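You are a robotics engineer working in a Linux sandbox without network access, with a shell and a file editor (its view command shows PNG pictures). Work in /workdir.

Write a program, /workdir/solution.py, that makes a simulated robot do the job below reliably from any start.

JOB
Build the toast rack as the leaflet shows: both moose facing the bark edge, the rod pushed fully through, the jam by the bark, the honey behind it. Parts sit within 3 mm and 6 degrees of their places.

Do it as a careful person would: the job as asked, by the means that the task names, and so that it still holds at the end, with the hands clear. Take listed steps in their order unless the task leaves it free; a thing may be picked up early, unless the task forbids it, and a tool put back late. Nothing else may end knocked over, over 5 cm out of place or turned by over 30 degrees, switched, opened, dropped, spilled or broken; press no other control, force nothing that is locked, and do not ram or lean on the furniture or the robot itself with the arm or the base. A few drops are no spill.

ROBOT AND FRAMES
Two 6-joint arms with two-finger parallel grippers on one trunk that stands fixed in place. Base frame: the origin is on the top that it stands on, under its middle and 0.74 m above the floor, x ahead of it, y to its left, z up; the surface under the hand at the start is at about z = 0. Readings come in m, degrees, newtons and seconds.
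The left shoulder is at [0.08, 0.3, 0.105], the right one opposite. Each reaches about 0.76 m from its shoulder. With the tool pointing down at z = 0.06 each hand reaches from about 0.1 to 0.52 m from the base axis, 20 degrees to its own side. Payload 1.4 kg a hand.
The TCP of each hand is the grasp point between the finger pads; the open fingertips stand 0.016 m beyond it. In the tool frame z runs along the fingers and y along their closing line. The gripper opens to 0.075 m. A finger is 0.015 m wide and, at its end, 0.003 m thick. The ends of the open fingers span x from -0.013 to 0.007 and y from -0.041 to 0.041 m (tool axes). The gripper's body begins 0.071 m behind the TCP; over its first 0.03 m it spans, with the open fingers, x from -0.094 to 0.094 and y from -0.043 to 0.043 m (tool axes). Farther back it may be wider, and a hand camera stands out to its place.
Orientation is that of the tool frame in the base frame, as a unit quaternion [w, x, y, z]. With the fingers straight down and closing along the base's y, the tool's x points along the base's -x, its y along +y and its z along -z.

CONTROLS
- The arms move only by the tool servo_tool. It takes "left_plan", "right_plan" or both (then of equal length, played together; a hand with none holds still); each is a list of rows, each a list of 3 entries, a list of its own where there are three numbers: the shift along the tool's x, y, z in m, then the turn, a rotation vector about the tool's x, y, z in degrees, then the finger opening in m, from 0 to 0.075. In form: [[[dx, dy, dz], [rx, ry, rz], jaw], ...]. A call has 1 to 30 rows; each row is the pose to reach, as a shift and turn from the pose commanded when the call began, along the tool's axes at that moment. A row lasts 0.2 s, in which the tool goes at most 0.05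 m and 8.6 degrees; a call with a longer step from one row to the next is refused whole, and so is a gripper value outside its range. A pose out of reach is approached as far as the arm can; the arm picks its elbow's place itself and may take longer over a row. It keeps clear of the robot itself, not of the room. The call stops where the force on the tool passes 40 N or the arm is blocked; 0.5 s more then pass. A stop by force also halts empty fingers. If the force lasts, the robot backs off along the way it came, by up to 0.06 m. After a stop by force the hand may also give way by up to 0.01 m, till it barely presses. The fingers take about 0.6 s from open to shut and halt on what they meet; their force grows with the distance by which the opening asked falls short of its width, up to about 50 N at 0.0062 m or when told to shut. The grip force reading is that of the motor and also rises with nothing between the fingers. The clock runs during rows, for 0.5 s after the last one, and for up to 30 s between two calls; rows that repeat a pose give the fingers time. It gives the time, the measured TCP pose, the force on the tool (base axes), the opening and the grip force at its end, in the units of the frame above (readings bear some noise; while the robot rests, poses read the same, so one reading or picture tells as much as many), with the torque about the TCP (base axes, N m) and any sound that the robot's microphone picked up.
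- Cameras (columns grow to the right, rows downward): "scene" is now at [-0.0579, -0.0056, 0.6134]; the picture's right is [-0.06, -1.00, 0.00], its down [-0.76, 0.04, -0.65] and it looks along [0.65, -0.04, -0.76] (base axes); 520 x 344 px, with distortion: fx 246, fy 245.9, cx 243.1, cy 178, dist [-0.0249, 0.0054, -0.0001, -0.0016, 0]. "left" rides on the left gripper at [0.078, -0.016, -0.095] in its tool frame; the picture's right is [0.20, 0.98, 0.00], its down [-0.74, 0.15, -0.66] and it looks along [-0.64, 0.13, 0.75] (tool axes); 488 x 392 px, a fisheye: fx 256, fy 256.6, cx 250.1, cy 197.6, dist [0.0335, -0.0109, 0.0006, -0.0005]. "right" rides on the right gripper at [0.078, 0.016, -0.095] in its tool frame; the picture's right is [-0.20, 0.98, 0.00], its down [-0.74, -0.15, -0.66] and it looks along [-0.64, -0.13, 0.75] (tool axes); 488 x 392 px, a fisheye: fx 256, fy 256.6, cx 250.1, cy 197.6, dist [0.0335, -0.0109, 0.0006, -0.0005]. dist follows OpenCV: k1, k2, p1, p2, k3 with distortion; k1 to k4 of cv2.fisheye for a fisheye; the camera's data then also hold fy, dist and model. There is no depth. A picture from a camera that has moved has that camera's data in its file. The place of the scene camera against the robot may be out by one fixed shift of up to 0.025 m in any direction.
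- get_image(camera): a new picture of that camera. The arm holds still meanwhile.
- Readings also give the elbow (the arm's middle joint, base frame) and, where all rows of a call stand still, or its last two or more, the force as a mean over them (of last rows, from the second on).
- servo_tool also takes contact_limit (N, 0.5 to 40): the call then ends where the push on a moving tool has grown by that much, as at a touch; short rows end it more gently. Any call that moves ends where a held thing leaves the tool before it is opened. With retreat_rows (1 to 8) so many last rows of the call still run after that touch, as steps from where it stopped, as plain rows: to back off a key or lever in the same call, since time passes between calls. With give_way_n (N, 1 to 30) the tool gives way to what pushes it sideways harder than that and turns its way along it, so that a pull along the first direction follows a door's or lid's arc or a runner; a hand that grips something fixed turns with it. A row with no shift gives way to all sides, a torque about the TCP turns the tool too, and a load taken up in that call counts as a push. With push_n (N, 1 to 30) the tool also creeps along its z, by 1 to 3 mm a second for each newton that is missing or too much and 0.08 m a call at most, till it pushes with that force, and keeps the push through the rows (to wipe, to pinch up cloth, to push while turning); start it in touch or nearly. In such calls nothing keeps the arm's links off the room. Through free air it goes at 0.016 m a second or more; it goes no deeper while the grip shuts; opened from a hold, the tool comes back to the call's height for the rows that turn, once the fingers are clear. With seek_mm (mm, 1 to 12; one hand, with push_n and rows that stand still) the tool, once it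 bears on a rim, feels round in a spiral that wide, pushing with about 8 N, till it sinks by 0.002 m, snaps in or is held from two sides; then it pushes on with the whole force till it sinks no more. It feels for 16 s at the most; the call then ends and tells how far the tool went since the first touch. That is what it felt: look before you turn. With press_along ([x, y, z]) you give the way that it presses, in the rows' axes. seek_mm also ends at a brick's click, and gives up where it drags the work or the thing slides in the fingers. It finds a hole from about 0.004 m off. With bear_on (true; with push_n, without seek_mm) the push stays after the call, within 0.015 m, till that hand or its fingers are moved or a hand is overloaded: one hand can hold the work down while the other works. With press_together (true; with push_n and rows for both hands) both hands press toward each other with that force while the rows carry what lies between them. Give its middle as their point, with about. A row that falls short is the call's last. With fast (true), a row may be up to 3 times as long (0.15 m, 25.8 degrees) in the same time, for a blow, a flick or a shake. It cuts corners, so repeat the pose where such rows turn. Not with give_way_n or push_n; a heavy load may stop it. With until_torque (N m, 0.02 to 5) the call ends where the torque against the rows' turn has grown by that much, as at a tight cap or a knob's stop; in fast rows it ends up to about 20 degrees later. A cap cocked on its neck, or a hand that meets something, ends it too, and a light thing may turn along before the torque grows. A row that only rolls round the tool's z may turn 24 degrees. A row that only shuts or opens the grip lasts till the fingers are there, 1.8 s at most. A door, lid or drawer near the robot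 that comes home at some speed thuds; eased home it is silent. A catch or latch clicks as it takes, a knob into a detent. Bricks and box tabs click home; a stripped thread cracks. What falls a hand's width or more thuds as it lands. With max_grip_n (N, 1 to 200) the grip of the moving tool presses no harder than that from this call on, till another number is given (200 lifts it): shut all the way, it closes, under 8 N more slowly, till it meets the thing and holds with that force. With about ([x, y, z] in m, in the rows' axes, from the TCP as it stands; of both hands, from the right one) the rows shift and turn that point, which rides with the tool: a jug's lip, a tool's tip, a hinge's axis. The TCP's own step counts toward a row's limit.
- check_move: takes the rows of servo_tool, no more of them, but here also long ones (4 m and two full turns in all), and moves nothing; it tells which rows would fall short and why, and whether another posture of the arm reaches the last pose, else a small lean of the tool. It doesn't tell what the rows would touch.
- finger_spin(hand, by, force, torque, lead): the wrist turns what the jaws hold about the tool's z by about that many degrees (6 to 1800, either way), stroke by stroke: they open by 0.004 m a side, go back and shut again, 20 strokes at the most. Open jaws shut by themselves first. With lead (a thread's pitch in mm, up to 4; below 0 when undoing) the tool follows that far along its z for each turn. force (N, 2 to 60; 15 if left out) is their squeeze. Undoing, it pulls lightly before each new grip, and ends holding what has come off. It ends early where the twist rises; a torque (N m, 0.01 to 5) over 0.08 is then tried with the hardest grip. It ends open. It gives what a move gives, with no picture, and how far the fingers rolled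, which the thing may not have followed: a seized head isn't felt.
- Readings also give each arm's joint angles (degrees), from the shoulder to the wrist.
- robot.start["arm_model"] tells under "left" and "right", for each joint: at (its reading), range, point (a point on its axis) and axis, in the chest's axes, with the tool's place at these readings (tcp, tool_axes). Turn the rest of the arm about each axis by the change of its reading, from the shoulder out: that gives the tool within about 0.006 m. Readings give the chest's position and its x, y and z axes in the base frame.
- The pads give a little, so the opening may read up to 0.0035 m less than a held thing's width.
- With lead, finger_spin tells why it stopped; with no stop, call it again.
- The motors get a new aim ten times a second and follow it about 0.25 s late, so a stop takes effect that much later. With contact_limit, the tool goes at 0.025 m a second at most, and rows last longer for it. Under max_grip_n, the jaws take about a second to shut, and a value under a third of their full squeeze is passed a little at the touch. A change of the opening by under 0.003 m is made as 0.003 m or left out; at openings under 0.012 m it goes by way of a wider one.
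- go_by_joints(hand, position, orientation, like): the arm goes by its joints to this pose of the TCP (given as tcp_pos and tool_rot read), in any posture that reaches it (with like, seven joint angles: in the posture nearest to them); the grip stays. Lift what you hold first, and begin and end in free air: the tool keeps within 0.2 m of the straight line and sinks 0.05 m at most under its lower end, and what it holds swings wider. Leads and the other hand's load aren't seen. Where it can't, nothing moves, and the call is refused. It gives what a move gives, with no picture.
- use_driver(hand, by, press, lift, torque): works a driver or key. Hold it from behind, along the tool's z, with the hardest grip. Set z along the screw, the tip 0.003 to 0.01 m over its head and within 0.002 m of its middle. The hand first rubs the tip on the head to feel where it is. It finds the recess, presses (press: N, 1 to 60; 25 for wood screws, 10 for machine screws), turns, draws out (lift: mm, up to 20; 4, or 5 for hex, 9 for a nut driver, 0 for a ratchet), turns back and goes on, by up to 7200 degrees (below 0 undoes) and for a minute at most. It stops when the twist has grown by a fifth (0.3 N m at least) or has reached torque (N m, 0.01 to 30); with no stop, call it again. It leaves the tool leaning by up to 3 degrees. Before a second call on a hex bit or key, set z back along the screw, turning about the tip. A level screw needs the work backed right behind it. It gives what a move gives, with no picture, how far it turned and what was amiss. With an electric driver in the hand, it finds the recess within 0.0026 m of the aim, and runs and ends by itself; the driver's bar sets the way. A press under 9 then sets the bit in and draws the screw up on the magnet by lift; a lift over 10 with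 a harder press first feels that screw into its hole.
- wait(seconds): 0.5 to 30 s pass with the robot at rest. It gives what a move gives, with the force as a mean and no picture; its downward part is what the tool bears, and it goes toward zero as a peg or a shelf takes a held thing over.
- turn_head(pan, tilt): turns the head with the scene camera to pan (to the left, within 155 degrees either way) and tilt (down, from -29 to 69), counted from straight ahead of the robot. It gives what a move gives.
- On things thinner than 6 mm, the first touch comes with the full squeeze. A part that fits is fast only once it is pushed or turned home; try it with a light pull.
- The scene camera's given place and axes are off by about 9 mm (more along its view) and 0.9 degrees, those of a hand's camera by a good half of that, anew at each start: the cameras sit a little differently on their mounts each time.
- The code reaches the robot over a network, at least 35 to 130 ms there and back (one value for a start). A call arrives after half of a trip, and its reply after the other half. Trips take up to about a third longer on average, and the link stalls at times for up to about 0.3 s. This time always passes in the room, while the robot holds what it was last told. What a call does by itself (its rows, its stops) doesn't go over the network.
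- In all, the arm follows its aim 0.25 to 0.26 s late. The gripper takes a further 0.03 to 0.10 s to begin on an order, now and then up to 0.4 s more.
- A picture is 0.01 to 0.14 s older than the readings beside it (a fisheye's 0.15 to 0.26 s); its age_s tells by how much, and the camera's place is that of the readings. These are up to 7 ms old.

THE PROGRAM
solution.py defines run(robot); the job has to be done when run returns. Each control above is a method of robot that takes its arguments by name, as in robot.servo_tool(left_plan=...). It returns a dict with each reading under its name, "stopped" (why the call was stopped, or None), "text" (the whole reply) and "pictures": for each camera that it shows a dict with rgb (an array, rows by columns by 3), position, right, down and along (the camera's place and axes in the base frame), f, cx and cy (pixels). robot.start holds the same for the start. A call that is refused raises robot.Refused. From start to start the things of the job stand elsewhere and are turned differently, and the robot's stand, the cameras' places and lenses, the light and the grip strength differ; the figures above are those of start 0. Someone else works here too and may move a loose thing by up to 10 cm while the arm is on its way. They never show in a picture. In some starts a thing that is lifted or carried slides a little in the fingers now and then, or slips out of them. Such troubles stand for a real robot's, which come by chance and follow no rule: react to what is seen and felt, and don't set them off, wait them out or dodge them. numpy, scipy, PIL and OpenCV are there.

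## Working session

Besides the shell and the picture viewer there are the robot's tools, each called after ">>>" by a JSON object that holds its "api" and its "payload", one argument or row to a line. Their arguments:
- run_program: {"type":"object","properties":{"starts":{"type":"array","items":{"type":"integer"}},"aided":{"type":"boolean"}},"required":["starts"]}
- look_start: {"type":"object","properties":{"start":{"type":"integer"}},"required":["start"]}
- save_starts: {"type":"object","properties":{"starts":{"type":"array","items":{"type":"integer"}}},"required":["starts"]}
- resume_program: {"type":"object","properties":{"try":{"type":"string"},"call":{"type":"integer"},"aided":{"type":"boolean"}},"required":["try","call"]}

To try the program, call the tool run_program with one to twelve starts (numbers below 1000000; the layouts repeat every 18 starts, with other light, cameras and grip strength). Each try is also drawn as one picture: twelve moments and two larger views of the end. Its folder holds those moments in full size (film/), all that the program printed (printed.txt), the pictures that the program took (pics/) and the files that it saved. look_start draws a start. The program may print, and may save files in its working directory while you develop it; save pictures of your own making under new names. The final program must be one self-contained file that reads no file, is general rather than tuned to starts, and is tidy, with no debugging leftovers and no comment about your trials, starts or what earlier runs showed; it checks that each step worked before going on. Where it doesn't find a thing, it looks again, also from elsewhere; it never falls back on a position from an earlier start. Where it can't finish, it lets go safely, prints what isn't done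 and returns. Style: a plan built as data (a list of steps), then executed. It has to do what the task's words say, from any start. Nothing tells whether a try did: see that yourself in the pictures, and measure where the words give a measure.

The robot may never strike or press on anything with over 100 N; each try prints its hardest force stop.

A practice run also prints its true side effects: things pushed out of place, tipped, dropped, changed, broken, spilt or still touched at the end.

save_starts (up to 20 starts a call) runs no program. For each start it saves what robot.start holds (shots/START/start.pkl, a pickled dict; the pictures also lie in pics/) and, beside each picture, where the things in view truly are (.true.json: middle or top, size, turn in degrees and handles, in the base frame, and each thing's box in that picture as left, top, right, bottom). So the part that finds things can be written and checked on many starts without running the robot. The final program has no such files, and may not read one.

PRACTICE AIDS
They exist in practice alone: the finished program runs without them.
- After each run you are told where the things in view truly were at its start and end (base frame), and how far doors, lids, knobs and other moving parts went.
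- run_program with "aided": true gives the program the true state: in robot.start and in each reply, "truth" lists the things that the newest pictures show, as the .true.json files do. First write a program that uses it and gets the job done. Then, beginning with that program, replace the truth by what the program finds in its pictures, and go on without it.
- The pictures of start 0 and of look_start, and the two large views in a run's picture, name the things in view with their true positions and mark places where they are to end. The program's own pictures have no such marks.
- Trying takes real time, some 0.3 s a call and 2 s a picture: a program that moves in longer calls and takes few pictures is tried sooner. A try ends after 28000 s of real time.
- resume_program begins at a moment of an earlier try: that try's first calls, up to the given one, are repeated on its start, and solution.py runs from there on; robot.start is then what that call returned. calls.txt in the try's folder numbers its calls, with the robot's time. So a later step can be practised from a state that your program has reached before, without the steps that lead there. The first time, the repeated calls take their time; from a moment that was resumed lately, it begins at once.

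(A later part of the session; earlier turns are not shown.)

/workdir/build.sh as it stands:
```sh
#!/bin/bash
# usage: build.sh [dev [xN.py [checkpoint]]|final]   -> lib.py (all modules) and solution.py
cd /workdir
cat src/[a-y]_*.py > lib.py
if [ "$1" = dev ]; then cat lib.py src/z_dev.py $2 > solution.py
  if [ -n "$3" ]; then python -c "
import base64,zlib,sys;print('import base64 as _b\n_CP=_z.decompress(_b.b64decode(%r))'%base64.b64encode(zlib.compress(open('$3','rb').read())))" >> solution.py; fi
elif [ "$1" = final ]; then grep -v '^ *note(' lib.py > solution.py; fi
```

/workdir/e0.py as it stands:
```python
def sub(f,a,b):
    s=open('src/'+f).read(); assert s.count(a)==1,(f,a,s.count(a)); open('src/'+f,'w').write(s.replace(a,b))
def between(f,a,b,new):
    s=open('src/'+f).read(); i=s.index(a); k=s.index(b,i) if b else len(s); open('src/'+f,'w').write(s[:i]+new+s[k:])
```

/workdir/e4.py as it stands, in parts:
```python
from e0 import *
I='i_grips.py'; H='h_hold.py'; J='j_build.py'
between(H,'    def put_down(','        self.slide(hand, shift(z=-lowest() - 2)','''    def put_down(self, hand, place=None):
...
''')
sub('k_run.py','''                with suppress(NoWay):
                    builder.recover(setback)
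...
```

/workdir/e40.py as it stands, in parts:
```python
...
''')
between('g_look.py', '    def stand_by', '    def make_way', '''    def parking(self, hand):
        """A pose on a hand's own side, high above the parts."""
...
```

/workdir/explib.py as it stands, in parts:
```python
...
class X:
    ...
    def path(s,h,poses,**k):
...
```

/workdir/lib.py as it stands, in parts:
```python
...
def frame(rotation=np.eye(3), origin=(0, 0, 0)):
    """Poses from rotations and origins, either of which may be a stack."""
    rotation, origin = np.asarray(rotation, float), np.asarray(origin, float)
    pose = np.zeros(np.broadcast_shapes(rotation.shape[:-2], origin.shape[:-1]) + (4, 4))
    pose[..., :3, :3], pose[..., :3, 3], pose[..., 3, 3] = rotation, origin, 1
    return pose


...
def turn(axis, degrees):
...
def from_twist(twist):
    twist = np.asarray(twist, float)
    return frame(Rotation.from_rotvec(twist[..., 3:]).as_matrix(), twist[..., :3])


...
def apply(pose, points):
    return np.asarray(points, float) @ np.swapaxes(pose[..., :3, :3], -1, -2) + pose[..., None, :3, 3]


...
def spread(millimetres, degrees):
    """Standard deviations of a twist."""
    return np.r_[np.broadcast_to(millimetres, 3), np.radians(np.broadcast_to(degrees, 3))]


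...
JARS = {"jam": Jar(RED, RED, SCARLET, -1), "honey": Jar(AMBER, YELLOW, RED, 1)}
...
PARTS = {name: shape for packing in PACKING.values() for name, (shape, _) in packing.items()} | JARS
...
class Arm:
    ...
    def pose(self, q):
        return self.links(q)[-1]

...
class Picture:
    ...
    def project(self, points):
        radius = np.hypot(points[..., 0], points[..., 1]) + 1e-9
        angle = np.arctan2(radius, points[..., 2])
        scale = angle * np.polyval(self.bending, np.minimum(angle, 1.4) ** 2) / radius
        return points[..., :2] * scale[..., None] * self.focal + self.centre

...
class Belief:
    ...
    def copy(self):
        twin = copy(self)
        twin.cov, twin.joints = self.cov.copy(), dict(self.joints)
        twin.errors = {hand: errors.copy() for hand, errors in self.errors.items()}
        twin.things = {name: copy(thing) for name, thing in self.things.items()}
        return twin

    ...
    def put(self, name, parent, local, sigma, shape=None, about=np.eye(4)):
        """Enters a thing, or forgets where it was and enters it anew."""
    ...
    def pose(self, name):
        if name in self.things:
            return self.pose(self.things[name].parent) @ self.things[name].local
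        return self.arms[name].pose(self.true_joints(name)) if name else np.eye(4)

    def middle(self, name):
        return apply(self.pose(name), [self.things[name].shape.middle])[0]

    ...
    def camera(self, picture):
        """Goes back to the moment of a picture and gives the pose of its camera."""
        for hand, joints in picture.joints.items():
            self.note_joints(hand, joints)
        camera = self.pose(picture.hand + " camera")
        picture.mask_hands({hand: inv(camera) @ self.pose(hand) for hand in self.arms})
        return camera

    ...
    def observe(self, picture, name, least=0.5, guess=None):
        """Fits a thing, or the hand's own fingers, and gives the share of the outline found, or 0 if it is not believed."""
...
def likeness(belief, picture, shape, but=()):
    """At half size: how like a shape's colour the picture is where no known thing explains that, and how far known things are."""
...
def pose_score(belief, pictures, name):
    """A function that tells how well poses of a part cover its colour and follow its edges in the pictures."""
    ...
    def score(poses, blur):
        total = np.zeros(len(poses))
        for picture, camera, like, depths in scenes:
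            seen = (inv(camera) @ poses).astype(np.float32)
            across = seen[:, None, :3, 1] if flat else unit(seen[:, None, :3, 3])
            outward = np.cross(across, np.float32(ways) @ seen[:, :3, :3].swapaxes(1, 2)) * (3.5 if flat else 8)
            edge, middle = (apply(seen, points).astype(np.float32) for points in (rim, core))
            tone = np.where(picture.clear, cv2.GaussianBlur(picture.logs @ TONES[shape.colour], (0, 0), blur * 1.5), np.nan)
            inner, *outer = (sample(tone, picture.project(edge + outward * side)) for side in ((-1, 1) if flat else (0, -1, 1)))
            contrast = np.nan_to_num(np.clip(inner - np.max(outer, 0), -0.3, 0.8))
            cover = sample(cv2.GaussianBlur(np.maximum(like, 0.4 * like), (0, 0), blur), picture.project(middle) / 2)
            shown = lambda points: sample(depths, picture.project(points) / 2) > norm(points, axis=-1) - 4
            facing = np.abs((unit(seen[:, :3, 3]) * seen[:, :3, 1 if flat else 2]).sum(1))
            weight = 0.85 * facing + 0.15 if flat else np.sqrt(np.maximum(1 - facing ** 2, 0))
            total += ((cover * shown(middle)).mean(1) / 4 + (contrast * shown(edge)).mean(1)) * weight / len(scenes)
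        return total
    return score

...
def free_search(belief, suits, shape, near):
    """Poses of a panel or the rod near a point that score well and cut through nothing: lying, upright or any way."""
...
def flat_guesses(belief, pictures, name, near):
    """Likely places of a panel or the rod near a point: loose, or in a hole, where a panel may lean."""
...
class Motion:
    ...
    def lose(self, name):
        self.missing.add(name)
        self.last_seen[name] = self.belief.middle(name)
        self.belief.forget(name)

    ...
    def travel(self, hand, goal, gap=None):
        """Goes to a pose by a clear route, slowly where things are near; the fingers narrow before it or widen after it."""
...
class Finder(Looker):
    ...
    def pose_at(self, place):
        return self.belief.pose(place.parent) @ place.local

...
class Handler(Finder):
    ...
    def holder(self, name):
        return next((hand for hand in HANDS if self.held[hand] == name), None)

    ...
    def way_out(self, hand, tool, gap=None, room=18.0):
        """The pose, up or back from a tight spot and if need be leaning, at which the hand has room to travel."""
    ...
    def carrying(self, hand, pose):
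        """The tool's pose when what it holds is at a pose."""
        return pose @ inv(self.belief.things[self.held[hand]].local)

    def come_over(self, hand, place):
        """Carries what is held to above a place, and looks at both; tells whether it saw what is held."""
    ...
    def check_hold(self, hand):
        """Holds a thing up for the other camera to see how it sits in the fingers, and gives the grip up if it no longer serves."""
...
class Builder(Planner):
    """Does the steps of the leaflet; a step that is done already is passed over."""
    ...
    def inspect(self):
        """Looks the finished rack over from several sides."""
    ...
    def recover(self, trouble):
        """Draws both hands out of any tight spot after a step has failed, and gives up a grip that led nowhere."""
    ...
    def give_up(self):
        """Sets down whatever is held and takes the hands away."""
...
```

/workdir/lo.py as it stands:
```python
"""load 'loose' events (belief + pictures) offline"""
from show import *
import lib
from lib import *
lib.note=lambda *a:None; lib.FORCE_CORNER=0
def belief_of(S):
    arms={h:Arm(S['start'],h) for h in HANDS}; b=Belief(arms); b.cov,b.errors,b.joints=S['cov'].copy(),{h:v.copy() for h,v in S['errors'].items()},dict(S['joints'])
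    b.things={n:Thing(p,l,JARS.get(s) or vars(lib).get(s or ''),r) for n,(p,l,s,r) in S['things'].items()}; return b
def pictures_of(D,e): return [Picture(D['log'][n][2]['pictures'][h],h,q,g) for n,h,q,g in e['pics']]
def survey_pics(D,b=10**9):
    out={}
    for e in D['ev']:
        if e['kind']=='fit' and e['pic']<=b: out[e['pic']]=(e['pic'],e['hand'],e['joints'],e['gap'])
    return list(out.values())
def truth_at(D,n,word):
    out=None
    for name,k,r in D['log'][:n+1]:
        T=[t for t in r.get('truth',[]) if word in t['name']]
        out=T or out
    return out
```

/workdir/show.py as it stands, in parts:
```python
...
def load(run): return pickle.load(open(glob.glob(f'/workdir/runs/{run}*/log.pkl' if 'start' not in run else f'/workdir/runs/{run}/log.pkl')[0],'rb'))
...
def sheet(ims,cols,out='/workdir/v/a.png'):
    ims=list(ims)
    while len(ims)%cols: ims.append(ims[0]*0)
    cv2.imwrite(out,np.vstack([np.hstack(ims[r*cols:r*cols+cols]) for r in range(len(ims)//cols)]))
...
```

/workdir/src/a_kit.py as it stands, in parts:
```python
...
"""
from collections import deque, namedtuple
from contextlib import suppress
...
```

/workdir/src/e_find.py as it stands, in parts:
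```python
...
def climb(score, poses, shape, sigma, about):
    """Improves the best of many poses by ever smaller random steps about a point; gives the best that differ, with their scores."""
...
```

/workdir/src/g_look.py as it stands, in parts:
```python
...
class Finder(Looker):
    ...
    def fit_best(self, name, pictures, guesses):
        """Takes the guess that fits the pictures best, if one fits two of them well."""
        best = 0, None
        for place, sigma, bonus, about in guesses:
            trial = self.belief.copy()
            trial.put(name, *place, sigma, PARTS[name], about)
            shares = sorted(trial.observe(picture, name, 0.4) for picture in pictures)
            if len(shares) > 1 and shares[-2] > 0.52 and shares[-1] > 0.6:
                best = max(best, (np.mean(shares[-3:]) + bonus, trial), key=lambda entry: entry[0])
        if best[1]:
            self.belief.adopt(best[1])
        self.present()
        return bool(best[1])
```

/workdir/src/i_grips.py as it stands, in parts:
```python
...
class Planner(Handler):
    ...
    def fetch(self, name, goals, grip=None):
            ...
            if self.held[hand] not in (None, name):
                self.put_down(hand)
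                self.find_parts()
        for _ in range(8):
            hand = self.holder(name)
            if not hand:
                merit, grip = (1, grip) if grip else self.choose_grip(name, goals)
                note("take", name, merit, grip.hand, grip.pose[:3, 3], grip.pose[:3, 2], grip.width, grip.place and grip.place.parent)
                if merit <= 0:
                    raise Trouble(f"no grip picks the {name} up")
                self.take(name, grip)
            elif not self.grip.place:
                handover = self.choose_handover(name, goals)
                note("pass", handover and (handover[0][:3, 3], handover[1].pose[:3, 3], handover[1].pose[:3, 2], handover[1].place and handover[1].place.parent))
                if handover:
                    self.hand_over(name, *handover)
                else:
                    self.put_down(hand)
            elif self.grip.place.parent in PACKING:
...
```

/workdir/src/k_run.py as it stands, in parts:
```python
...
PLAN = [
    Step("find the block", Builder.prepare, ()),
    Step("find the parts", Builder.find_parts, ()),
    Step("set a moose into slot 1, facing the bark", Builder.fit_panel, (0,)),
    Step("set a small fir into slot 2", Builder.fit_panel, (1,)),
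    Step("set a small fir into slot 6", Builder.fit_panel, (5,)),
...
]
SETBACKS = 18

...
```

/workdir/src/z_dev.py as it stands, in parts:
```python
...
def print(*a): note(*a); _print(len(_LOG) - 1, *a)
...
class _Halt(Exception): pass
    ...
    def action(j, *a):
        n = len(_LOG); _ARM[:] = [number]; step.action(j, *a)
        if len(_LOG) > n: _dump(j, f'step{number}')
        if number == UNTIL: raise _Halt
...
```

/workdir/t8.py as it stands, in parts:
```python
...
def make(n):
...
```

View /workdir/v/a.png

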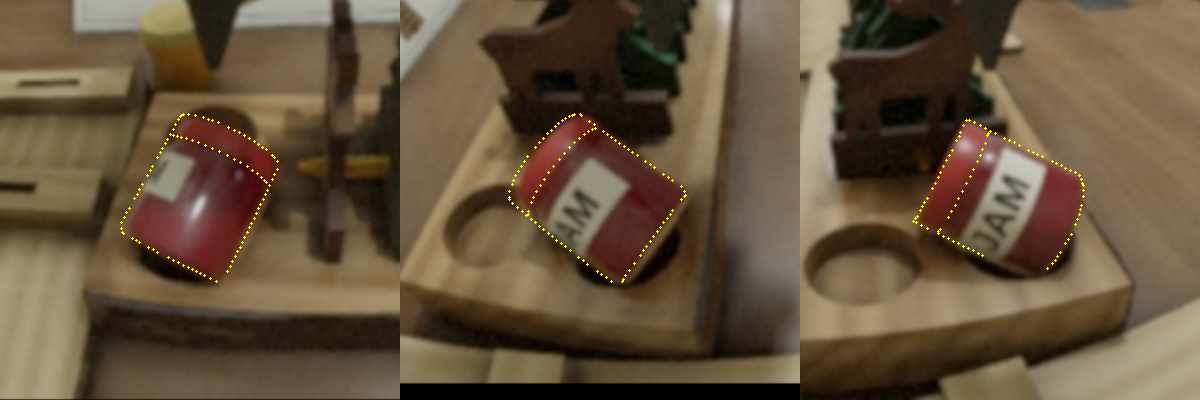

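```bash
cd /workdir && cat > e42.py <<'EOF'
from e0 import *
between('e_find.py', '    for attitude, degrees, heights in ((turn("x", 90)', 'def flat_guesses', '''    families = [(turn("x", 90), 4, (3, 40)), (frame(belief.pose("block")[:3, :3]), 10, (30, 90)),
                (turn("z", rng.uniform(0, 180, count)), 10, (20, 55)), (np.eye(4), 90, (10, 80))]
    for attitude, degrees, heights in families:
        places = near * (1, 1, 0) + rng.uniform((-45, -45, heights[0]), (45, 45, heights[1]), (count, 3))
        spins = turn("y", rng.uniform(0, 360, count)) @ turn("z", rng.choice((0, 180), count))
        poses = frame(origin=places) @ attitude @ from_twist(rng.normal(size=(count, 6)) * spread(0, degrees)) @ spins @ inv(centre)
        found += climb(score, poses, shape, spread(7, 12), centre)
    return sorted(found, key=lambda entry: -entry[0])


''')
EOF
python e42.py && ./build.sh && time python t17.py 028_start100 126 301 514 873 1266 1634
```

```text
126 None 0.0 [0.0, 0.0, 0.0] [474.1 134.6  53. ] [0.73, -0.46, 0.5]
126 None -0.0 [0.0, 0.0, 0.0] [475.3 132.   31.9] [0.82, -0.57, 0.06]
126 None -0.0 [0.3, 0.0, 0.0] [475.3 132.9  52.8] [0.74, -0.51, 0.44]
126 None -0.0 [0.0, 0.0, 0.0] [474.3 135.1  53.1] [0.76, -0.45, 0.47]
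126 None -0.0 [0.0, 0.0, 0.0] [474.7 131.5  32.9] [0.83, -0.55, 0.05]
126 None -0.01 [0.0, 0.0, 0.31] [476.3 134.3  50.5] [0.73, -0.54, 0.41]
126 None -0.02 [0.0, 0.0, 0.0] [457.4 108.9  37.9] [-0.08, -0.97, -0.25]
126 None -0.03 [0.0, 0.0, 0.0] [457.8 120.9  46.1] [0.51, -0.8, 0.31]
301 None 0.0 [0.0, 0.0, 0.0] [459.1 115.   40.1] [0.5, -0.77, 0.39]
301 None -0.0 [0.0, 0.0, 0.0] [458.9 115.2  40. ] [0.49, -0.77, 0.41]
301 None -0.0 [0.0, 0.0, 0.0] [458.6 115.2  41. ] [0.48, -0.76, 0.44]
301 None -0.0 [0.0, 0.0, 0.0] [458.6 115.1  40.9] [0.52, -0.78, 0.36]
301 None -0.0 [0.0, 0.0, 0.0] [458.3 115.5  41.1] [0.51, -0.77, 0.39]
301 None -0.0 [0.0, 0.0, 0.0] [461.6 113.7  37.9] [0.54, -0.77, 0.35]
301 None -0.01 [0.0, 0.0, 0.0] [475.9 129.9  41. ] [0.89, 0.44, 0.13]
301 None -0.01 [0.0, 0.0, 0.0] [460.1 115.3  16.4] [0.2, -0.96, 0.21]
514 None 0.0 [0.0, 0.0, 0.0] [464.1 108.8  49.3] [0.5, -0.83, 0.26]
514 None -0.0 [0.0, 0.0, 0.0] [466.8 108.1  48.5] [0.52, -0.81, 0.26]
514 None -0.0 [0.0, 0.0, 0.0] [464.8 108.8  49.5] [0.49, -0.82, 0.28]
514 None -0.0 [0.0, 0.0, 0.0] [465.8 109.2  46. ] [0.45, -0.82, 0.35]
514 None -0.0 [0.0, 0.0, 0.0] [461.2 105.7  38.6] [0.8, -0.57, 0.19]
514 None -0.01 [0.0, 0.0, 0.0] [462.1 105.2  34.3] [0.74, -0.59, 0.31]
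514 None -0.02 [0.0, 0.0, 0.0] [489.1 110.9  42.4] [0.85, -0.1, 0.52]
514 None -0.02 [0.0, 0.0, 0.0] [480.3 100.2  33. ] [0.51, -0.83, 0.22]
873 None 0.0 [0.83, 0.87, 0.8] [455.9 104.4  36.3] [0.38, -0.65, -0.66]
873 None -0.0 [0.85, 0.88, 0.82] [456.1 104.4  36.4] [0.37, -0.65, -0.66]
873 None -0.01 [0.0, 0.32, 0.3] [454.4 104.9  37.8] [-0.06, -0.95, -0.31]
873 None -0.01 [0.0, 0.36, 0.0] [455.3 104.   35.6] [-0.07, -0.94, -0.34]
873 None -0.01 [0.0, 0.3, 0.34] [452.9 104.   40.2] [-0.05, -0.95, -0.3]
873 None -0.03 [0.0, 0.0, 0.0] [474.4 135.8  32.1] [0.92, -0.34, 0.17]
873 None -0.04 [0.0, 0.3, 0.39] [467.1 118.4  18. ] [0.17, -0.82, -0.55]
873 None -0.04 [0.0, 0.0, 0.31] [468.4 112.2  24.3] [0.95, -0.18, 0.26]
1266 None 0.0 [0.0, 0.0, 0.0] [475.2 122.4  25.3] [0.77, -0.63, -0.06]
1266 None -0.0 [0.0, 0.0, 0.0] [463.9 110.5  43. ] [0.76, -0.65, 0.02]
1266 None -0.0 [0.0, 0.0, 0.0] [462.9 110.6  44.4] [0.74, -0.66, 0.1]
1266 None -0.0 [0.0, 0.0, 0.0] [457.3 109.7  43.8] [-0.21, -0.92, -0.34]
1266 None -0.0 [0.0, 0.0, 0.0] [464.3 110.9  44.6] [0.76, -0.65, -0.03]
1266 None -0.0 [0.0, 0.0, 0.0] [454.2 139.8  39.8] [-0.32, 0.94, 0.14]
1266 None -0.0 [0.0, 0.0, 0.0] [463.8 110.2  45.2] [0.75, -0.66, -0.0]
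1266 None -0.0 [0.0, 0.0, 0.0] [457.2 109.2  43.8] [-0.19, -0.91, -0.38]
1634 None 0.0 [0.0, 0.0, 0.0] [472.9 123.7  32.1] [0.91, -0.42, -0.05]
1634 None -0.0 [0.0, 0.0, 0.0] [472.8 123.5  31.9] [0.91, -0.42, -0.05]
1634 None -0.0 [0.0, 0.0, 0.0] [460.8 109.3  31.7] [0.78, -0.57, 0.26]
1634 None -0.01 [0.0, 0.0, 0.33] [463.  111.8  29.8] [0.8, -0.57, 0.18]
1634 None -0.01 [0.0, 0.0, 0.0] [460.8 109.7  32.5] [0.81, -0.56, 0.2]
1634 None -0.01 [0.0, 0.0, 0.0] [453.8 131.5  45. ] [-0.37, 0.91, -0.17]
1634 None -0.02 [0.0, 0.0, 0.0] [453.5 132.4  48.4] [-0.37, 0.9, -0.24]
1634 None -0.02 [0.0, 0.0, 0.0] [473.3 122.5  56.9] [0.88, -0.37, 0.29]
real	0m51.885s
user	0m49.763s
sys	0m3.492s
```

```bash
cd /workdir && cat > t33.py <<'EOF'
from lo import *
D=load(sys.argv[1]); ids=[int(x) for x in sys.argv[2:]]; ims=[]
E=[e for e in D['ev'] if e['kind']=='loose']
e=[e for e in E if e['n']==873][0]
b=belief_of(e['state']); pics=pictures_of(D,e); name=e['name']
g=next(flat_guesses(b,pics,name,e['near'])); t=b.copy(); t.put(name,*g[0],g[1],PARTS[name],g[3]); [t.observe(p,name,.3) for p in pics]; true=t.pose(name); print(true.round(2))
for e in E:
    if e['n'] in ids:
        b=belief_of(e['state']); pics=pictures_of(D,e); s=pose_score(b,pics,name)
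        f=free_search(b,s,PARTS[name],e['near'])
        rng=np.random.default_rng(0); P=true@from_twist(rng.normal(size=(3000,6))*spread(2,2))
        print(e['n'],e['near'],'true',s(P,.6).max(),s(P,2.5).max(),'found',[round(x[0],3) for x in f])
        for p in pics:
            cam=b.camera(p); pose=inv(cam)@true; im=(255*(p.rgb[...,::-1]/255)**.7).astype(np.uint8); m=p.project(apply(pose,[PARTS[name].middle]))[0]
            like=cv2.resize(likeness(b,p,PARTS[name])[0],None,fx=2,fy=2); L=np.repeat(((like+1)*127).astype(np.uint8)[...,None],3,2)
            for I in (im,L):
                I=cv2.warpAffine(I,np.array([[1.5,0,120-1.5*m[0]],[0,1.5,120-1.5*m[1]]]),(240,240))
                ims.append(np.ascontiguousarray(I[::-1,::-1]))
sheet(ims,6)
EOF
python t33.py 028_start100 126 301 514 873
```

```text
[[ -0.3   0.9   0.4 441.6]
 [  0.6   0.5  -0.7 129.3]
 [ -0.8  -0.   -0.7  61.5]
 [  0.    0.    0.    1. ]]
126 [468.6 116.8  25. ] true 0.33692215383052826 0.27193674072623253 found [np.float64(0.43), np.float64(0.428), np.float64(0.426), np.float64(0.426), np.float64(0.422), np.float64(0.409), np.float64(0.392), np.float64(0.377)]
301 [454.7 149.8  25. ] true 0.29944732040166855 0.24946476519107819 found [np.float64(0.397), np.float64(0.397), np.float64(0.397), np.float64(0.395), np.float64(0.393), np.float64(0.391), np.float64(0.383), np.float64(0.376)]
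514 [452.5 142.1  25. ] true 0.39646726474165916 0.31631264463067055 found [np.float64(0.432), np.float64(0.429), np.float64(0.429), np.float64(0.428), np.float64(0.427), np.float64(0.415), np.float64(0.398), np.float64(0.396)]
873 [463.5 112.7  25. ] true 0.4979287162423134 0.4227149859070778 found [np.float64(0.5), np.float64(0.498), np.float64(0.474), np.float64(0.474), np.float64(0.473), np.float64(0.439), np.float64(0.412), np.float64(0.411)]
```

View /workdir/v/a.png

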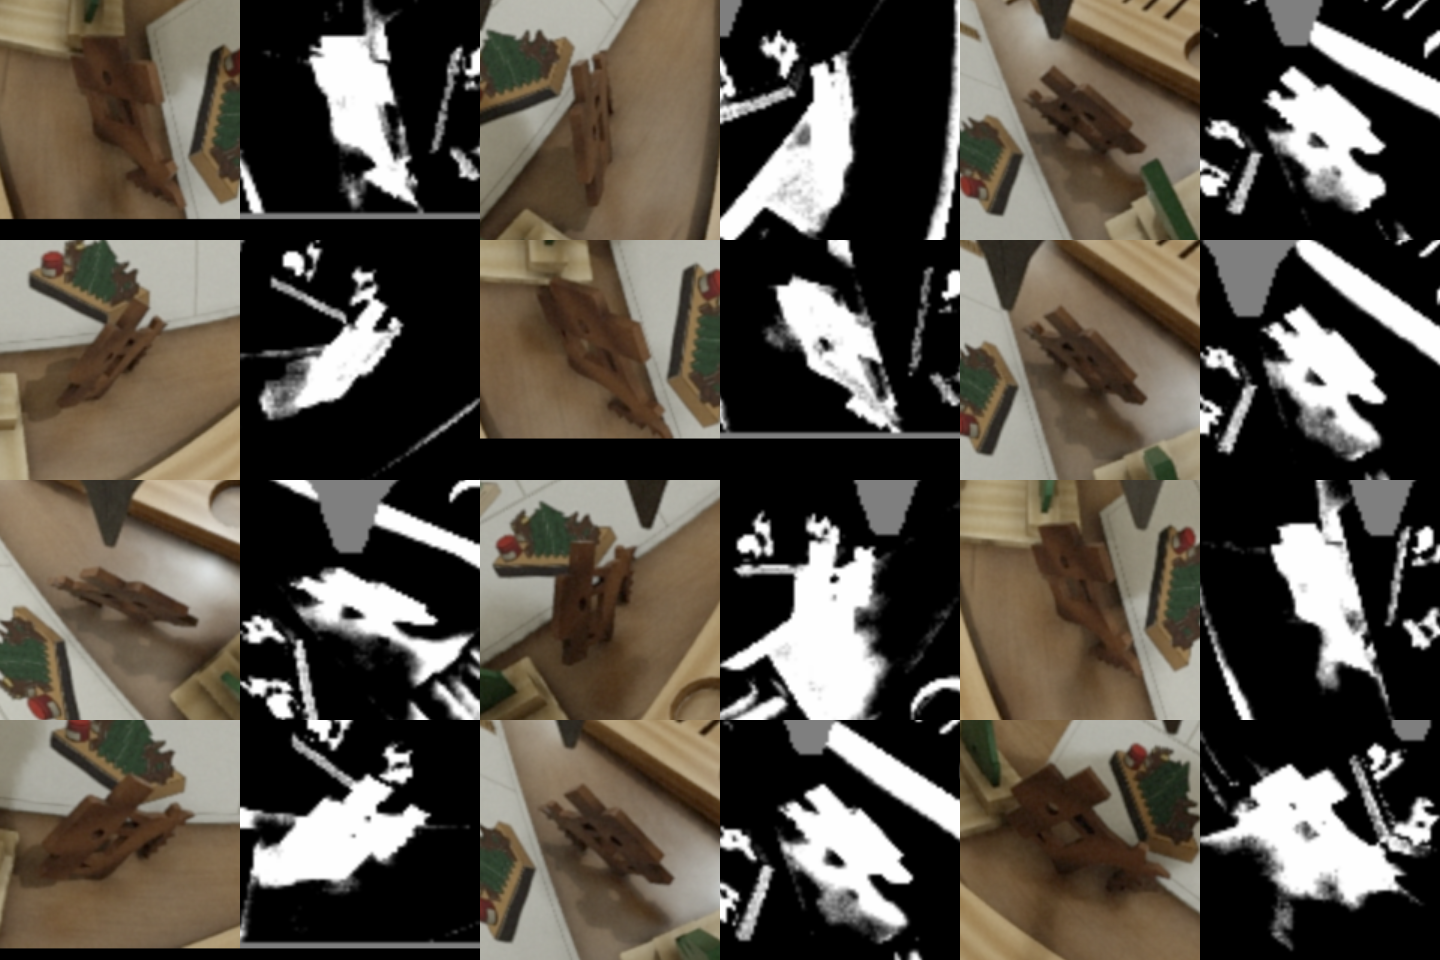

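```bash
cd /workdir && cat > t34.py <<'EOF'
"""regression of loose panel searches: t34.py part nparts"""
from lo import *
import glob,os,pickle
if not os.path.exists('looses.pkl'):
    L=[]
    for d in sorted(glob.glob('runs/*')):
        if not os.path.exists(d+'/log.pkl') or int(d[5:8])<15: continue
        try: D=load(d[5:])
        except Exception as x: continue
        for e in D['ev']:
            if e['kind']=='loose' and e['name'] not in JARS and e['ok'] and 'state' in e: L.append((d[5:],e['n'],e['name']))
    pickle.dump(L,open('looses.pkl','wb'))
L=pickle.load(open('looses.pkl','rb')); print(len(L),[ (a,b) for a,b,c in L])
EOF
python t34.py | cut -c1-2500
```

```text
48 [('016_start28', 134), ('016_start28', 218), ('016_start28', 288), ('016_start29', 214), ('016_start29', 242), ('016_start29', 308), ('016_start30', 229), ('016_start31', 141), ('016_start31', 226), ('016_start31', 587), ('016_start31', 656), ('017_start33', 317), ('017_start33', 380), ('017_start33', 444), ('021_start45', 138), ('021_start45', 211), ('021_start45', 290), ('021_start48', 661), ('021_start55', 1411), ('023_start55', 724), ('025_start57', 319), ('027_start57', 16), ('028_start100', 2253), ('028_start100', 2367), ('028_start101', 120), ('028_start101', 205), ('028_start101', 442), ('028_start102', 202), ('028_start102', 286), ('028_start102', 473), ('028_start102', 558), ('028_start103', 196), ('028_start103', 303), ('028_start103', 333), ('028_start103', 446), ('028_start103', 589), ('028_start104', 189), ('028_start104', 278), ('028_start104', 308), ('028_start104', 337), ('028_start104', 376), ('028_start104', 533), ('028_start104', 627), ('028_start105', 214), ('028_start105', 486), ('028_start105', 968), ('028_start105', 1000), ('028_start105', 1078)]
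```

```bash
cd /workdir && cat > t35.py <<'EOF'
"""regression of loose panel searches with variants: t35.py exponent"""
from lo import *
import lib,inspect,pickle
ex=float(sys.argv[1])
src=inspect.getsource(lib.pose_score)
if ex>=0:
    src=src.replace("total = np.zeros(len(poses))","total, weights = np.zeros((2, len(poses)))").replace("* weight / len(scenes)\n","* weight / len(scenes)\n            weights += weight / len(scenes)\n").replace("        return total\n",f"        return total / (weights + 0.05) ** {ex}\n")
    exec(src,lib.__dict__)
L=pickle.load(open('looses.pkl','rb'))+[('028_start100',n,'m') for n in (126,301,514,873,1266,1634,1999)]
cur=None; out=[]
for r,n,_ in L:
    if r!=cur: D=load(r); cur=r
    e=[e for e in D['ev'] if e['kind']=='loose' and e['n']==n][0]
    try: b=belief_of(e['state']); pics=pictures_of(D,e)
    except Exception as x: continue
    name=e['name']; best=(0,None)
    for place,sigma,bonus,about in lib.flat_guesses(b,pics,name,e['near']):
        t=b.copy(); t.put(name,*place,sigma,PARTS[name],about); sh=sorted(t.observe(p,name,.4) for p in pics)
        if len(sh)>1 and sh[-2]>.52 and sh[-1]>.6: best=max(best,(np.mean(sh[-3:])+bonus,t),key=lambda x:x[0])
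    d=None
    if best[1] and e['ok']: d=round(float(norm(best[1].middle(name)-apply(e['pose'],[PARTS[name].middle])[0])))
    out.append(f"{r[-6:]}:{n}:{best[0]:.2f}"+('' if d is not None and d<4 else f'[{d}]'))
print(ex,' '.join(out))
EOF
(python t35.py 0.6 > t35a.txt 2>&1 &); timeout 570 python t35.py -1 > t35b.txt 2>&1; sleep 5; cat t35a.txt t35b.txt
```

```text
0.6 tart28:134:0.73 tart28:218:0.76 tart28:288:0.83 tart29:214:0.80 tart29:242:0.85 tart29:308:0.84 tart30:229:0.87 tart31:141:0.78 tart31:226:0.91 tart31:587:0.00[None] tart31:656:0.71 tart33:317:0.89 tart33:380:0.91 tart33:444:1.01[5] tart45:138:0.79 tart45:211:0.84 tart45:290:0.86 tart48:661:0.00[None] tart55:1411:0.63 tart55:724:0.00[None] tart57:319:0.71 tart57:16:0.77 art100:2253:0.78 art100:2367:0.86 art101:120:0.64 art101:205:0.91 art101:442:0.77 art102:202:0.77 art102:286:0.75 art102:473:0.86 art102:558:0.83 art103:196:0.91 art103:303:0.83 art103:333:0.84 art103:446:0.87 art103:589:0.38[5] art104:189:0.85 art104:278:0.83 art104:308:0.86 art104:337:0.79 art104:376:0.79 art104:533:0.64 art104:627:0.72 art105:214:0.90 art105:486:0.82 art105:968:0.42 art105:1000:0.61 art105:1078:0.85 art100:126:0.86[None] art100:301:0.86[None] art100:514:0.79[None] art100:873:0.85[None] art100:1266:0.76[None] art100:1634:0.86[None] art100:1999:0.68[None]
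-1.0 tart28:134:0.73 tart28:218:0.76 tart28:288:0.82 tart29:214:0.81 tart29:242:0.85 tart29:308:0.86 tart30:229:0.88 tart31:141:0.78 tart31:226:0.90 tart31:587:0.00[None] tart31:656:0.72 tart33:317:0.91 tart33:380:0.90 tart33:444:0.85[5] tart45:138:0.82 tart45:211:0.84 tart45:290:0.84 tart48:661:0.00[None] tart55:1411:0.65 tart55:724:0.00[None] tart57:319:0.68 tart57:16:0.79[4] art100:2253:0.78 art100:2367:0.85 art101:120:0.65 art101:205:0.90 art101:442:0.75 art102:202:0.77 art102:286:0.75 art102:473:0.86 art102:558:0.81 art103:196:0.92 art103:303:0.83 art103:333:0.88 art103:446:0.87 art103:589:0.00[None] art104:189:0.85 art104:278:0.82 art104:308:0.86 art104:337:0.80 art104:376:0.79 art104:533:0.39[6] art104:627:0.71 art105:214:0.90 art105:486:0.81 art105:968:0.41 art105:1000:0.60 art105:1078:0.84 art100:126:0.00[None] art100:301:0.00[None] art100:514:0.00[None] art100:873:0.85[None] art100:1266:0.00[None] art100:1634:0.00[None] art100:1999:0.00[None]
```

```bash
cd /workdir && cat > e43.py <<'EOF'
from e0 import *
sub('e_find.py',"total = np.zeros(len(poses))","total, weights = np.zeros((2, len(poses)))")
sub('e_find.py',"* weight / len(scenes)\n        return total\n","* weight / len(scenes)\n            weights += weight / len(scenes)\n        return total / (weights + 0.05) ** 0.6\n")
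EOF
python e43.py && ./build.sh && cat lo.py; cat t10.py; python show.py 028_start100 range 2360 2372 | cut -c1-200; python show.py 028_start103 notes | sed -n '/^589/,$p' | head -8 | cut -c1-200
```

```text
"""load 'loose' events (belief + pictures) offline"""
from show import *
import lib
from lib import *
lib.note=lambda *a:None; lib.FORCE_CORNER=0
def belief_of(S):
    arms={h:Arm(S['start'],h) for h in HANDS}; b=Belief(arms); b.cov,b.errors,b.joints=S['cov'].copy(),{h:v.copy() for h,v in S['errors'].items()},dict(S['joints'])
    b.things={n:Thing(p,l,JARS.get(s) or vars(lib).get(s or ''),r) for n,(p,l,s,r) in S['things'].items()}; return b
def pictures_of(D,e): return [Picture(D['log'][n][2]['pictures'][h],h,q,g) for n,h,q,g in e['pics']]
def survey_pics(D,b=10**9):
    out={}
    for e in D['ev']:
        if e['kind']=='fit' and e['pic']<=b: out[e['pic']]=(e['pic'],e['hand'],e['joints'],e['gap'])
    return list(out.values())
def truth_at(D,n,word):
    out=None
    for name,k,r in D['log'][:n+1]:
        T=[t for t in r.get('truth',[]) if word in t['name']]
        out=T or out
    return out
"""offline: plan from simulated falls"""
from t8 import *
import collections
F=pickle.load(open('falls0.pkl','rb'))+pickle.load(open('falls1.pkl','rb'))
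_c={}
def setup(f):
    n=f['n']
    if n not in _c:
        j=make(n)
        for h in HANDS: j.stand_by(h)
        _c.clear(); _c[n]=j,j.belief.copy(),dict(j.robot.r),dict(j.robot.P)
    j,b0,r,P=_c[n]; j.belief.adopt(b0.copy()); j.robot.r=dict(r); j.robot.P=dict(P); j.held={h:None for h in HANDS}; j.asked={h:OPEN for h in HANDS}; j.parked={h:True for h in HANDS}; j.missing=set(); j.stroke=[]
    j.misgrips.clear()
    for h in HANDS: j.robot.r[h+'_finger_gap']=0.075
    j.W.update({h:0 for h in HANDS}); j.read(j.robot.r); b=j.belief
    for k,(p,l) in f['things'].items(): b.things[k].parent,b.things[k].local=p,l
    b.things[f['name']].parent,b.things[f['name']].local=None,f['pose']
    return j
def attitude(f):
    P=f['pose']; s=PARTS[f['name']]; ax=P[2,1] if isinstance(s,Prism) else P[2,2]; z=apply(P,s.corners)[:,2]
    return round(float(np.degrees(np.arccos(min(1,abs(ax)))))),round(z.min()),round(z.max())
if __name__=='__main__':
    res={}; ids=eval(sys.argv[2]) if len(sys.argv)>2 else range(len(F))
    for i in ids:
        f=F[i]; j=setup(f); NOTES.clear(); step=PLAN[f['step']]; t=time.process_time(); r='ok'
        tr=None; j.find_parts=lambda:j.missing.clear()
        for k in range(4):
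            try:
                if tr: NOTES.append(('drag',)); j.recover(tr)
                step.action(j,*step.arguments); r='ok'; break
            except Trouble as e: r=str(e); tr=e
        first=[a for a in NOTES if a[0]=='take'][:1]
        if r=='ok' and first and first[0][1]!=f['name']: r='twin'
        res[i]=r
        print(i,f['n'],f['name'],attitude(f),f'cpu {time.process_time()-t:.0f}',' '.join((f"{a[3][0]}:w{a[6]:.0f}" if a[0]=='take' else ("pass" if a[1] else "down") if a[0]=='pass' else '!') for a in NOTES if a[0] in('take','pass','drag')),r,flush=True)
    pickle.dump(res,open(sys.argv[1],'wb')); print(collections.Counter(res.values()))
589 # loose rod [ 456.1 -178.7   25. ] True [ 474.4 -198.8   -5.3] [-0.2 -0.2 -1. ] [-0.4  0.9 -0.1] None
589 # take rod 0.0 left [ -6.   0. -11.] [1. 0. 0.] 18.0 block
589 # Setback at 'thread the rod through the panels': no grip picks the rod up
591 # take rod 0.0 left [ -6.   0. -11.] [1. 0. 0.] 18.0 block
591 # Setback at 'thread the rod through the panels': no grip picks the rod up
593 # take rod 0.0 left [ -6.   0. -11.] [1. 0. 0.] 18.0 block
593 # Setback at 'thread the rod through the panels': no grip picks the rod up
595 # take rod 0.0 left [ -6.   0. -11.] [1. 0. 0.] 18.0 block
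```

```bash
cd /workdir && ls -t *.pkl | head -20 | tr '\n' ' '; python - <<'EOF'
import pickle,collections,glob,os
for f in sorted(glob.glob('r*.pkl')+glob.glob('o*.pkl'),key=os.path.getmtime)[-6:]:
    try:
        r=pickle.load(open(f,'rb')); print(f,len(r),collections.Counter(r.values()))
    except Exception as e: print(f,e)
F=pickle.load(open('falls0.pkl','rb'))+pickle.load(open('falls1.pkl','rb')); print(len(F),collections.Counter(f['name'] for f in F))
EOF
python show.py 028_start100 notes | sed -n '/^2367/,$p' | head -5 | cut -c1-200; python t17.py 028_start100 2367 | head -3
```

```text
looses.pkl heldjars.pkl rods.pkl r10.pkl r10b.pkl rest.pkl hard.pkl flats.pkl jars.pkl held.pkl falls1.pkl falls0.pkl fing.pkl blk0.pkl rest.pkl 'list' object has no attribute 'values'
r10b.pkl 21 Counter({'ok': 19, 'no grip picks the rod up': 2})
r10.pkl 21 Counter({'ok': 18, 'the left hand found no clear way': 1, 'no grip picks the jam up': 1, 'the right hand found no clear way': 1})
rods.pkl 'list' object has no attribute 'values'
657 Counter({'first moose': 87, 'second moose': 68, 'first small fir': 64, 'second medium fir': 64, 'rod': 64, 'second small fir': 63, 'first medium fir': 63, 'honey': 63, 'tall fir': 62, 'jam': 59})
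2367 # loose first small fir [ 387.9 -158.9   25. ] True [ 393.4 -165.6   18.7] [0.3 0.3 0.9] [ 0.4 -0.9  0.1] None
2367 # take first small fir 0.0 left [ 0.  0. 46.] [-0.3  0.  -0.9] 6.0 block
2367 # Setback at 'set a small fir into slot 6': no grip picks the first small fir up
2369 # take first small fir 0.0 left [ 0.  0. 46.] [-0.3  0.  -0.9] 6.0 block
2369 # Setback at 'set a small fir into slot 6': no grip picks the first small fir up
2367 None 0.0 [0.85, 0.88, 0.8] [ 393.5 -165.5   18.6] [0.4, -0.91, 0.14]
2367 None -0.0 [0.88, 0.93, 0.76] [ 393.3 -165.6   18.7] [0.4, -0.91, 0.14]
2367 None -0.0 [0.87, 0.89, 0.79] [ 393.5 -165.5   18.5] [0.4, -0.91, 0.14]
```

View /workdir/v/a.png

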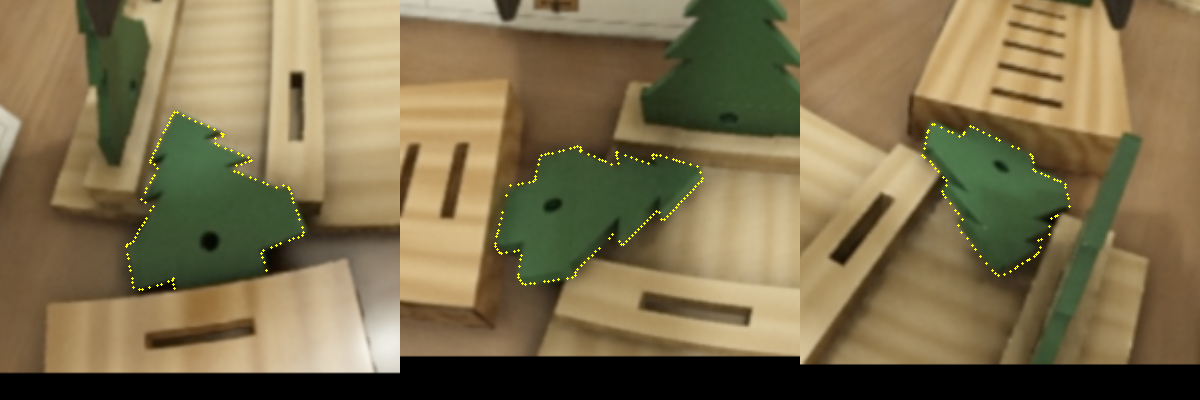

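```bash
cd /workdir && (python t10.py ra.pkl "range(3,657,12)" > t10a.txt 2>&1 &); timeout 575 python t10.py rb.pkl "range(9,657,12)" > t10b.txt 2>&1; grep -v " ok$" t10a.txt t10b.txt | cut -c1-150; wc -l t10a.txt t10b.txt
```

```text
t10b.txt:441 5 jam (90, 0, 42) cpu 8 l:w43 ! l:w43 ! l:w43 ! l:w43 no grip picks the jam up
t10b.txt:Counter({'ok': 53, 'no grip picks the jam up': 1})
  48 t10a.txt
  55 t10b.txt
 103 total
```

```bash
cd /workdir && cat > e44.py <<'EOF'
from e0 import *
sub('g_look.py', '''            if len(shares) > 1 and shares[-2] > 0.52 and shares[-1] > 0.6:
''', '''            sunk = apply(trial.pose(name), PARTS[name].cloud)[:, 2].min() < -9
            if len(shares) > 1 and shares[-2] > 0.52 and shares[-1] > 0.6 and not sunk:
''')
sub('i_grips.py', '''                if merit <= 0:
                    raise Trouble''', '''                if merit <= 0:
                    self.lose(name)
                    raise Trouble''')
between('k_run.py', 'SETBACKS = 18', None, '''SETBACKS, REPEATS = 18, 6


def run(robot):
    """Works through the plan, and through it again after each setback."""
    builder, reached, setbacks = Builder(robot), 0, []
    while len(setbacks) < SETBACKS and [*map(str, setbacks[-REPEATS - 1:])].count(str(setbacks[-1:] and setbacks[-1])) < REPEATS:
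        try:
            if setbacks:
                builder.recover(setbacks[-1])
            for number, step in enumerate(PLAN):
                reached = number if number > 1 or reached < 2 else reached
                step.action(builder, *step.arguments)
            print("The toast rack is built.")
            return
        except (Trouble, robot.Refused, LookupError, ValueError) as trouble:
            setbacks.append(trouble)
            print(f"Setback at '{PLAN[reached].words}': {trouble}")
    builder.give_up()
    print("Not done:", "; ".join(step.words for step in PLAN[reached:]))
''')
between('k_run.py', 'SETBACKS, REPEATS = 18', None, '''
# The work is given up after so many setbacks in all, or of one kind.
SETBACKS, REPEATS = 18, 6


def run(robot):
    """Works through the plan, and through it again after each setback."""
    builder, reached, setback, counts = Builder(robot), 0, None, Counter()
    while sum(counts.values()) < SETBACKS and counts[str(setback)] < REPEATS:
        try:
            if setback:
                builder.recover(setback)
            for number, step in enumerate(PLAN):
                reached = number if number > 1 or reached < 2 else reached
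                step.action(builder, *step.arguments)
            print("The toast rack is built.")
            return
        except (Trouble, robot.Refused, LookupError, ValueError) as trouble:
            setback = trouble
            counts[str(trouble)] += 1
            print(f"Setback at '{PLAN[reached].words}': {trouble}")
    builder.give_up()
    print("Not done:", "; ".join(step.words for step in PLAN[reached:]))
''')
sub('a_kit.py','from collections import ','from collections import Counter, ')
EOF
python e44.py && ./build.sh && head -22 src/a_kit.py; python show.py 028_start102 notes | sed -n '/^3[3-9][0-9] /,/^47[4-9] /p' | cut -c1-190 | head -50
```

```text
"""Builds the toast rack: panels into the block, the rod through them, the jars into the wells.

Lengths are millimetres, poses are 4 x 4 matrices, and twists are (shift, rotation vector).
The hand cameras fit outlines of the known parts; one Kalman filter turns those fits into the
places of the parts and the errors of the arms.
"""
from collections import Counter, deque, namedtuple
from contextlib import suppress
from copy import copy
from itertools import islice, product

import cv2
import numpy as np
from numpy.linalg import inv, norm
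from scipy.sparse.csgraph import dijkstra
from scipy.spatial.transform import Rotation

HANDS = ("left", "right")


class Trouble(Exception):
    """A step did not work."""
330 # hover -1 0 [-0.  -1.8 -0.7 -0.1 -0.1  0.2]
331 # down 5.6 [0.8, -1.6, 0.8]
332 # upright [-0.   0.5 -0.5  0.3 -0.1 -0.3] [0.9, -0.6, 2.5]
332 # height -0.52
336 # placed first medium fir ['first medium fir'] [-0.1 -0.2  0.2  0.1 -0.2 -0.1]
336 # take tall fir 1 left [ 0.  0. 52.] [ 0.2 -0.  -1. ] 6.0 moose board
340 # before ['tall fir']
343 # at ['tall fir'] [-0.2 -0.2 -1.1 -0.3  0.1 -0.1]
344 # shut 5.1
349 # DROP tall fir [352.2 393.8 125.8]
349 # Setback at 'set the tall fir into slot 4': row 1 steps farther than a row can; nothing moved
355 # way in ['moose board']
359 # second opinion False [ 0.7 -0.   0.1  0.   0.1 -0. ]
359 # second opinion False [ 0.7 -0.   0.1  0.   0.1 -0. ]
362 # way in ['moose board']
363 # STOP 3 (left hand): the force on the tool passed its limit at 42  []
365 # hover -1 0 [50.8 -6.8 40.6 -3.  -3.5  0.3]
366 # STOP 9 (left hand): the force on the tool changed by as much as w []
368 # hover -1 0 [ 64.2   1.2  36.   -1.  -13.6  -0. ]
369 # STOP 10 (left hand): the force on the tool changed by as much as  []
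371 # hover -1 0 [ 67.7   2.5  38.1  -0.2 -17.1  -0.5]
372 # STOP 9 (left hand): the force on the tool changed by as much as w []
374 # hover -1 0 [ 66.    2.5  38.5  -0.1 -17.4  -0.3]
374 # height 75.02
379 # second opinion False [ 0.7 -0.   0.1  0.   0.1 -0. ]
379 # second opinion False [ 0.7 -0.   0.1  0.   0.1 -0. ]
382 # way in ['moose board']
383 # STOP 9 (left hand): the force on the tool passed its limit at 40  []
385 # hover -1 0 [ 50.6   0.2  31.5  -0.4 -14.1  -1.1]
386 # STOP 9 (left hand): the force on the tool changed by as much as w []
388 # hover -1 0 [ 53.6   0.9  30.5  -0.2 -14.4  -0.5]
389 # STOP 9 (left hand): the force on the tool changed by as much as w []
391 # hover -1 0 [ 54.8   1.3  29.1  -0.4 -14.1  -0.1]
392 # STOP 9 (left hand): the force on the tool changed by as much as w []
394 # hover -1 0 [ 55.8   1.4  28.6  -0.2 -14.5   0.1]
394 # height 62.9
396 # STOP 9 (left hand): the force on the tool changed by as much as w []
398 # hover -1 0 [ 54.5   3.3  29.6  -0.  -13.4   0.2]
399 # STOP 8 (left hand): the force on the tool changed by as much as w []
401 # hover -1 0 [ 53.    3.9  29.7  -0.  -13.5  -0.2]
402 # STOP 9 (left hand): the force on the tool changed by as much as w []
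404 # hover -1 0 [ 54.2   4.4  28.5   0.4 -14.1  -0.5]
405 # STOP 9 (left hand): the force on the tool changed by as much as w []
407 # hover -1 0 [ 53.    5.8  27.3   0.4 -13.5  -0.4]
407 # height 60.88
412 # second opinion False [ 0.7 -0.   0.1  0.   0.1 -0. ]
412 # second opinion False [ 0.7 -0.   0.1  0.   0.1 -0. ]
415 # way in ['moose board']
418 # hover 1 0 [ 0.1 -0.6 -1.2 -0.1 -0.1 -0.1]
421 # hover 1 0 [-0.3 -0.4 -1.1 -0.2  0.1  0. ]
```

```bash
cd /workdir && cat > t36.py <<'EOF'
from show import *
import glob,os
for d in sorted(glob.glob('runs/*')):
    if not os.path.exists(d+'/log.pkl') or int(d[5:8])<21: continue
    D=load(d[5:]); s=[f"{e['n']}{'T' if 'True' in e['text'] else 'F'}" for e in D['ev'] if e['kind']=='note' and e['text'].startswith('second')]
    if s: print(d[5:],' '.join(s))
EOF
python t36.py; python show.py 028_start102 pics 357 359 378 2>&1 | tail -2; python show.py 028_start102 range 355 360 | cut -c1-160 | head -30
```

```text
021_start45 418F 421F 459F 462F 565F 568F 607F 610F 711F 714F
021_start46 330F 333F 565F 568F 586F 589F
021_start47 284F
021_start48 122F 125F 245F 248F 285F 288F 291F 294F 316F 319F 323F 326F 362F 365F 370F 377F 446F 449F 452F 457F 480F 483F 486F 497F 516F 519F 522F 525F 581F 584F 587F 590F 806F 809F
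021_start51 136F 139F
021_start52 140F 143F 172F 175F 287F 290F 367F 370F 413F 416F 446F 449F 596F 599F 602F 605F 635F 638F
021_start53 155F 158F 189F 192F
021_start54 283F 286F
021_start55 608F 611F 1456F 1459F 1492F 1495F
023_start53 144T 203T 397T
025_start56 196T 224T
025_start59 221T 323T
025_start60 232T 281F 281F 302F 302F 379T
025_start61 177T 233T
025_start63 145T 173T
025_start64 270T 337T
025_start65 141T 184T 239T 367T
025_start66 223T
025_start67 600T 672T
026_start57 189T
027_start57 52T 77T
028_start100 2287T
028_start101 154T 367T 615T 697T
028_start102 240T 315F 315F 359F 359F 379F 379F 412F 412F
028_start103 237T 256F 256F 376T 401T 487T
028_start104 230T 410T 438T 580T
028_start105 114T 142T 167T 250T 359F 359F 379F 379F 414F 414F 450F 450F 524T 1034T 1226T 1251T 1276T 1298F 1298F 1331F 1331F 1364F 1364F 1397F 1397F 1458T 1483T 1504F 1504F 1537F 1537F 1570F 1570F 1603F 1603F 1661F 1661F 1685T 1707F 1707F 1740F 1740F 1773F 1773F 1806F 1806F 1867T 1892T 1913F 1913F 1946F 1946F 1982F 1982F 2015F 2015F 2079T 2104T 2126F 2126F 2159F 2159F 2192F 2192F 2225F 2225F 2280F 2280F 2304T 2326F 2326F 2359F 2359F 2392F 2392F 2425F 2425F 2480F 2480F 2504T 2526F 2526F 2559F 2559F 2592F 2592F 2625F 2625F 2692T 2717T 2739F 2739F 2772F 2772F 2808F 2808F 2840F 2840F 2895F 2895F 2919T 2942F 2942F 2977F 2977F 3012F 3012F 3047F 3047F
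      ~~~~~~~~~~~~~~~~~~~~~~~~~~~~~~~~~~~~~~~~~^^^
IndexError: list index out of range
```

```bash
cd /workdir && cat > t37.py <<'EOF'
"""offline: does check_hold get its views, at every place where it may be called"""
from t8 import *
for n in map(int,sys.argv[1:]):
    j=make(n); out=[]; t=time.process_time()
    j.fit_best=lambda name,pictures,g:(out.append(f"{name.split()[-2][:3] if ' ' in name else ''}{name.split()[-1][:3]}{j.holder(name)[0]}{j.belief.middle(name)[1]:.0f}:{len(pictures)}") or True)
    oi=j.insert
    def insert(hand,place): j.come_over(hand,place); j.check_hold(hand); oi(hand,place)
    j.insert=insert
    of=j.fetch
    def fetch(name,goals,grip=None):
        g=of(name,goals,grip)
        if name=='rod': j.travel(g.hand,j.way_out(g.hand,j.carrying(g.hand,j.pose_at(g.place)))); j.check_hold(g.hand)
        return g
    j.fetch=fetch
    try:
        for step in PLAN[:-2]:
            if step.arguments and step.arguments[0] in JARS and step.arguments[0] not in j.belief.things: continue
            step.action(j,*step.arguments)
    except Trouble as e: print('TROUBLE',step.words,e)
    print(n,f'cpu {time.process_time()-t:.0f}',len(out),' '.join(o for o in out if not o.endswith(':2')),flush=True)
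EOF
(python t37.py 0 1 2 3 4 > t8a.txt 2>&1 &) ; python t37.py 5 6 9 12 13 > t8b.txt 2>&1; sleep 15; cat t8a.txt t8b.txt
```

```text
0 cpu 27 10 
1 cpu 23 11 medfirr139:0
2 cpu 20 11 medfirr194:0
3 cpu 25 11 talfirl479:0
4 cpu 28 11 
5 cpu 22 11 medfirr187:1 jaml304:0
6 cpu 24 11 talfirl491:0
9 cpu 22 11 
12 cpu 22 11 talfirl439:0
13 cpu 31 11 jaml29:0
```

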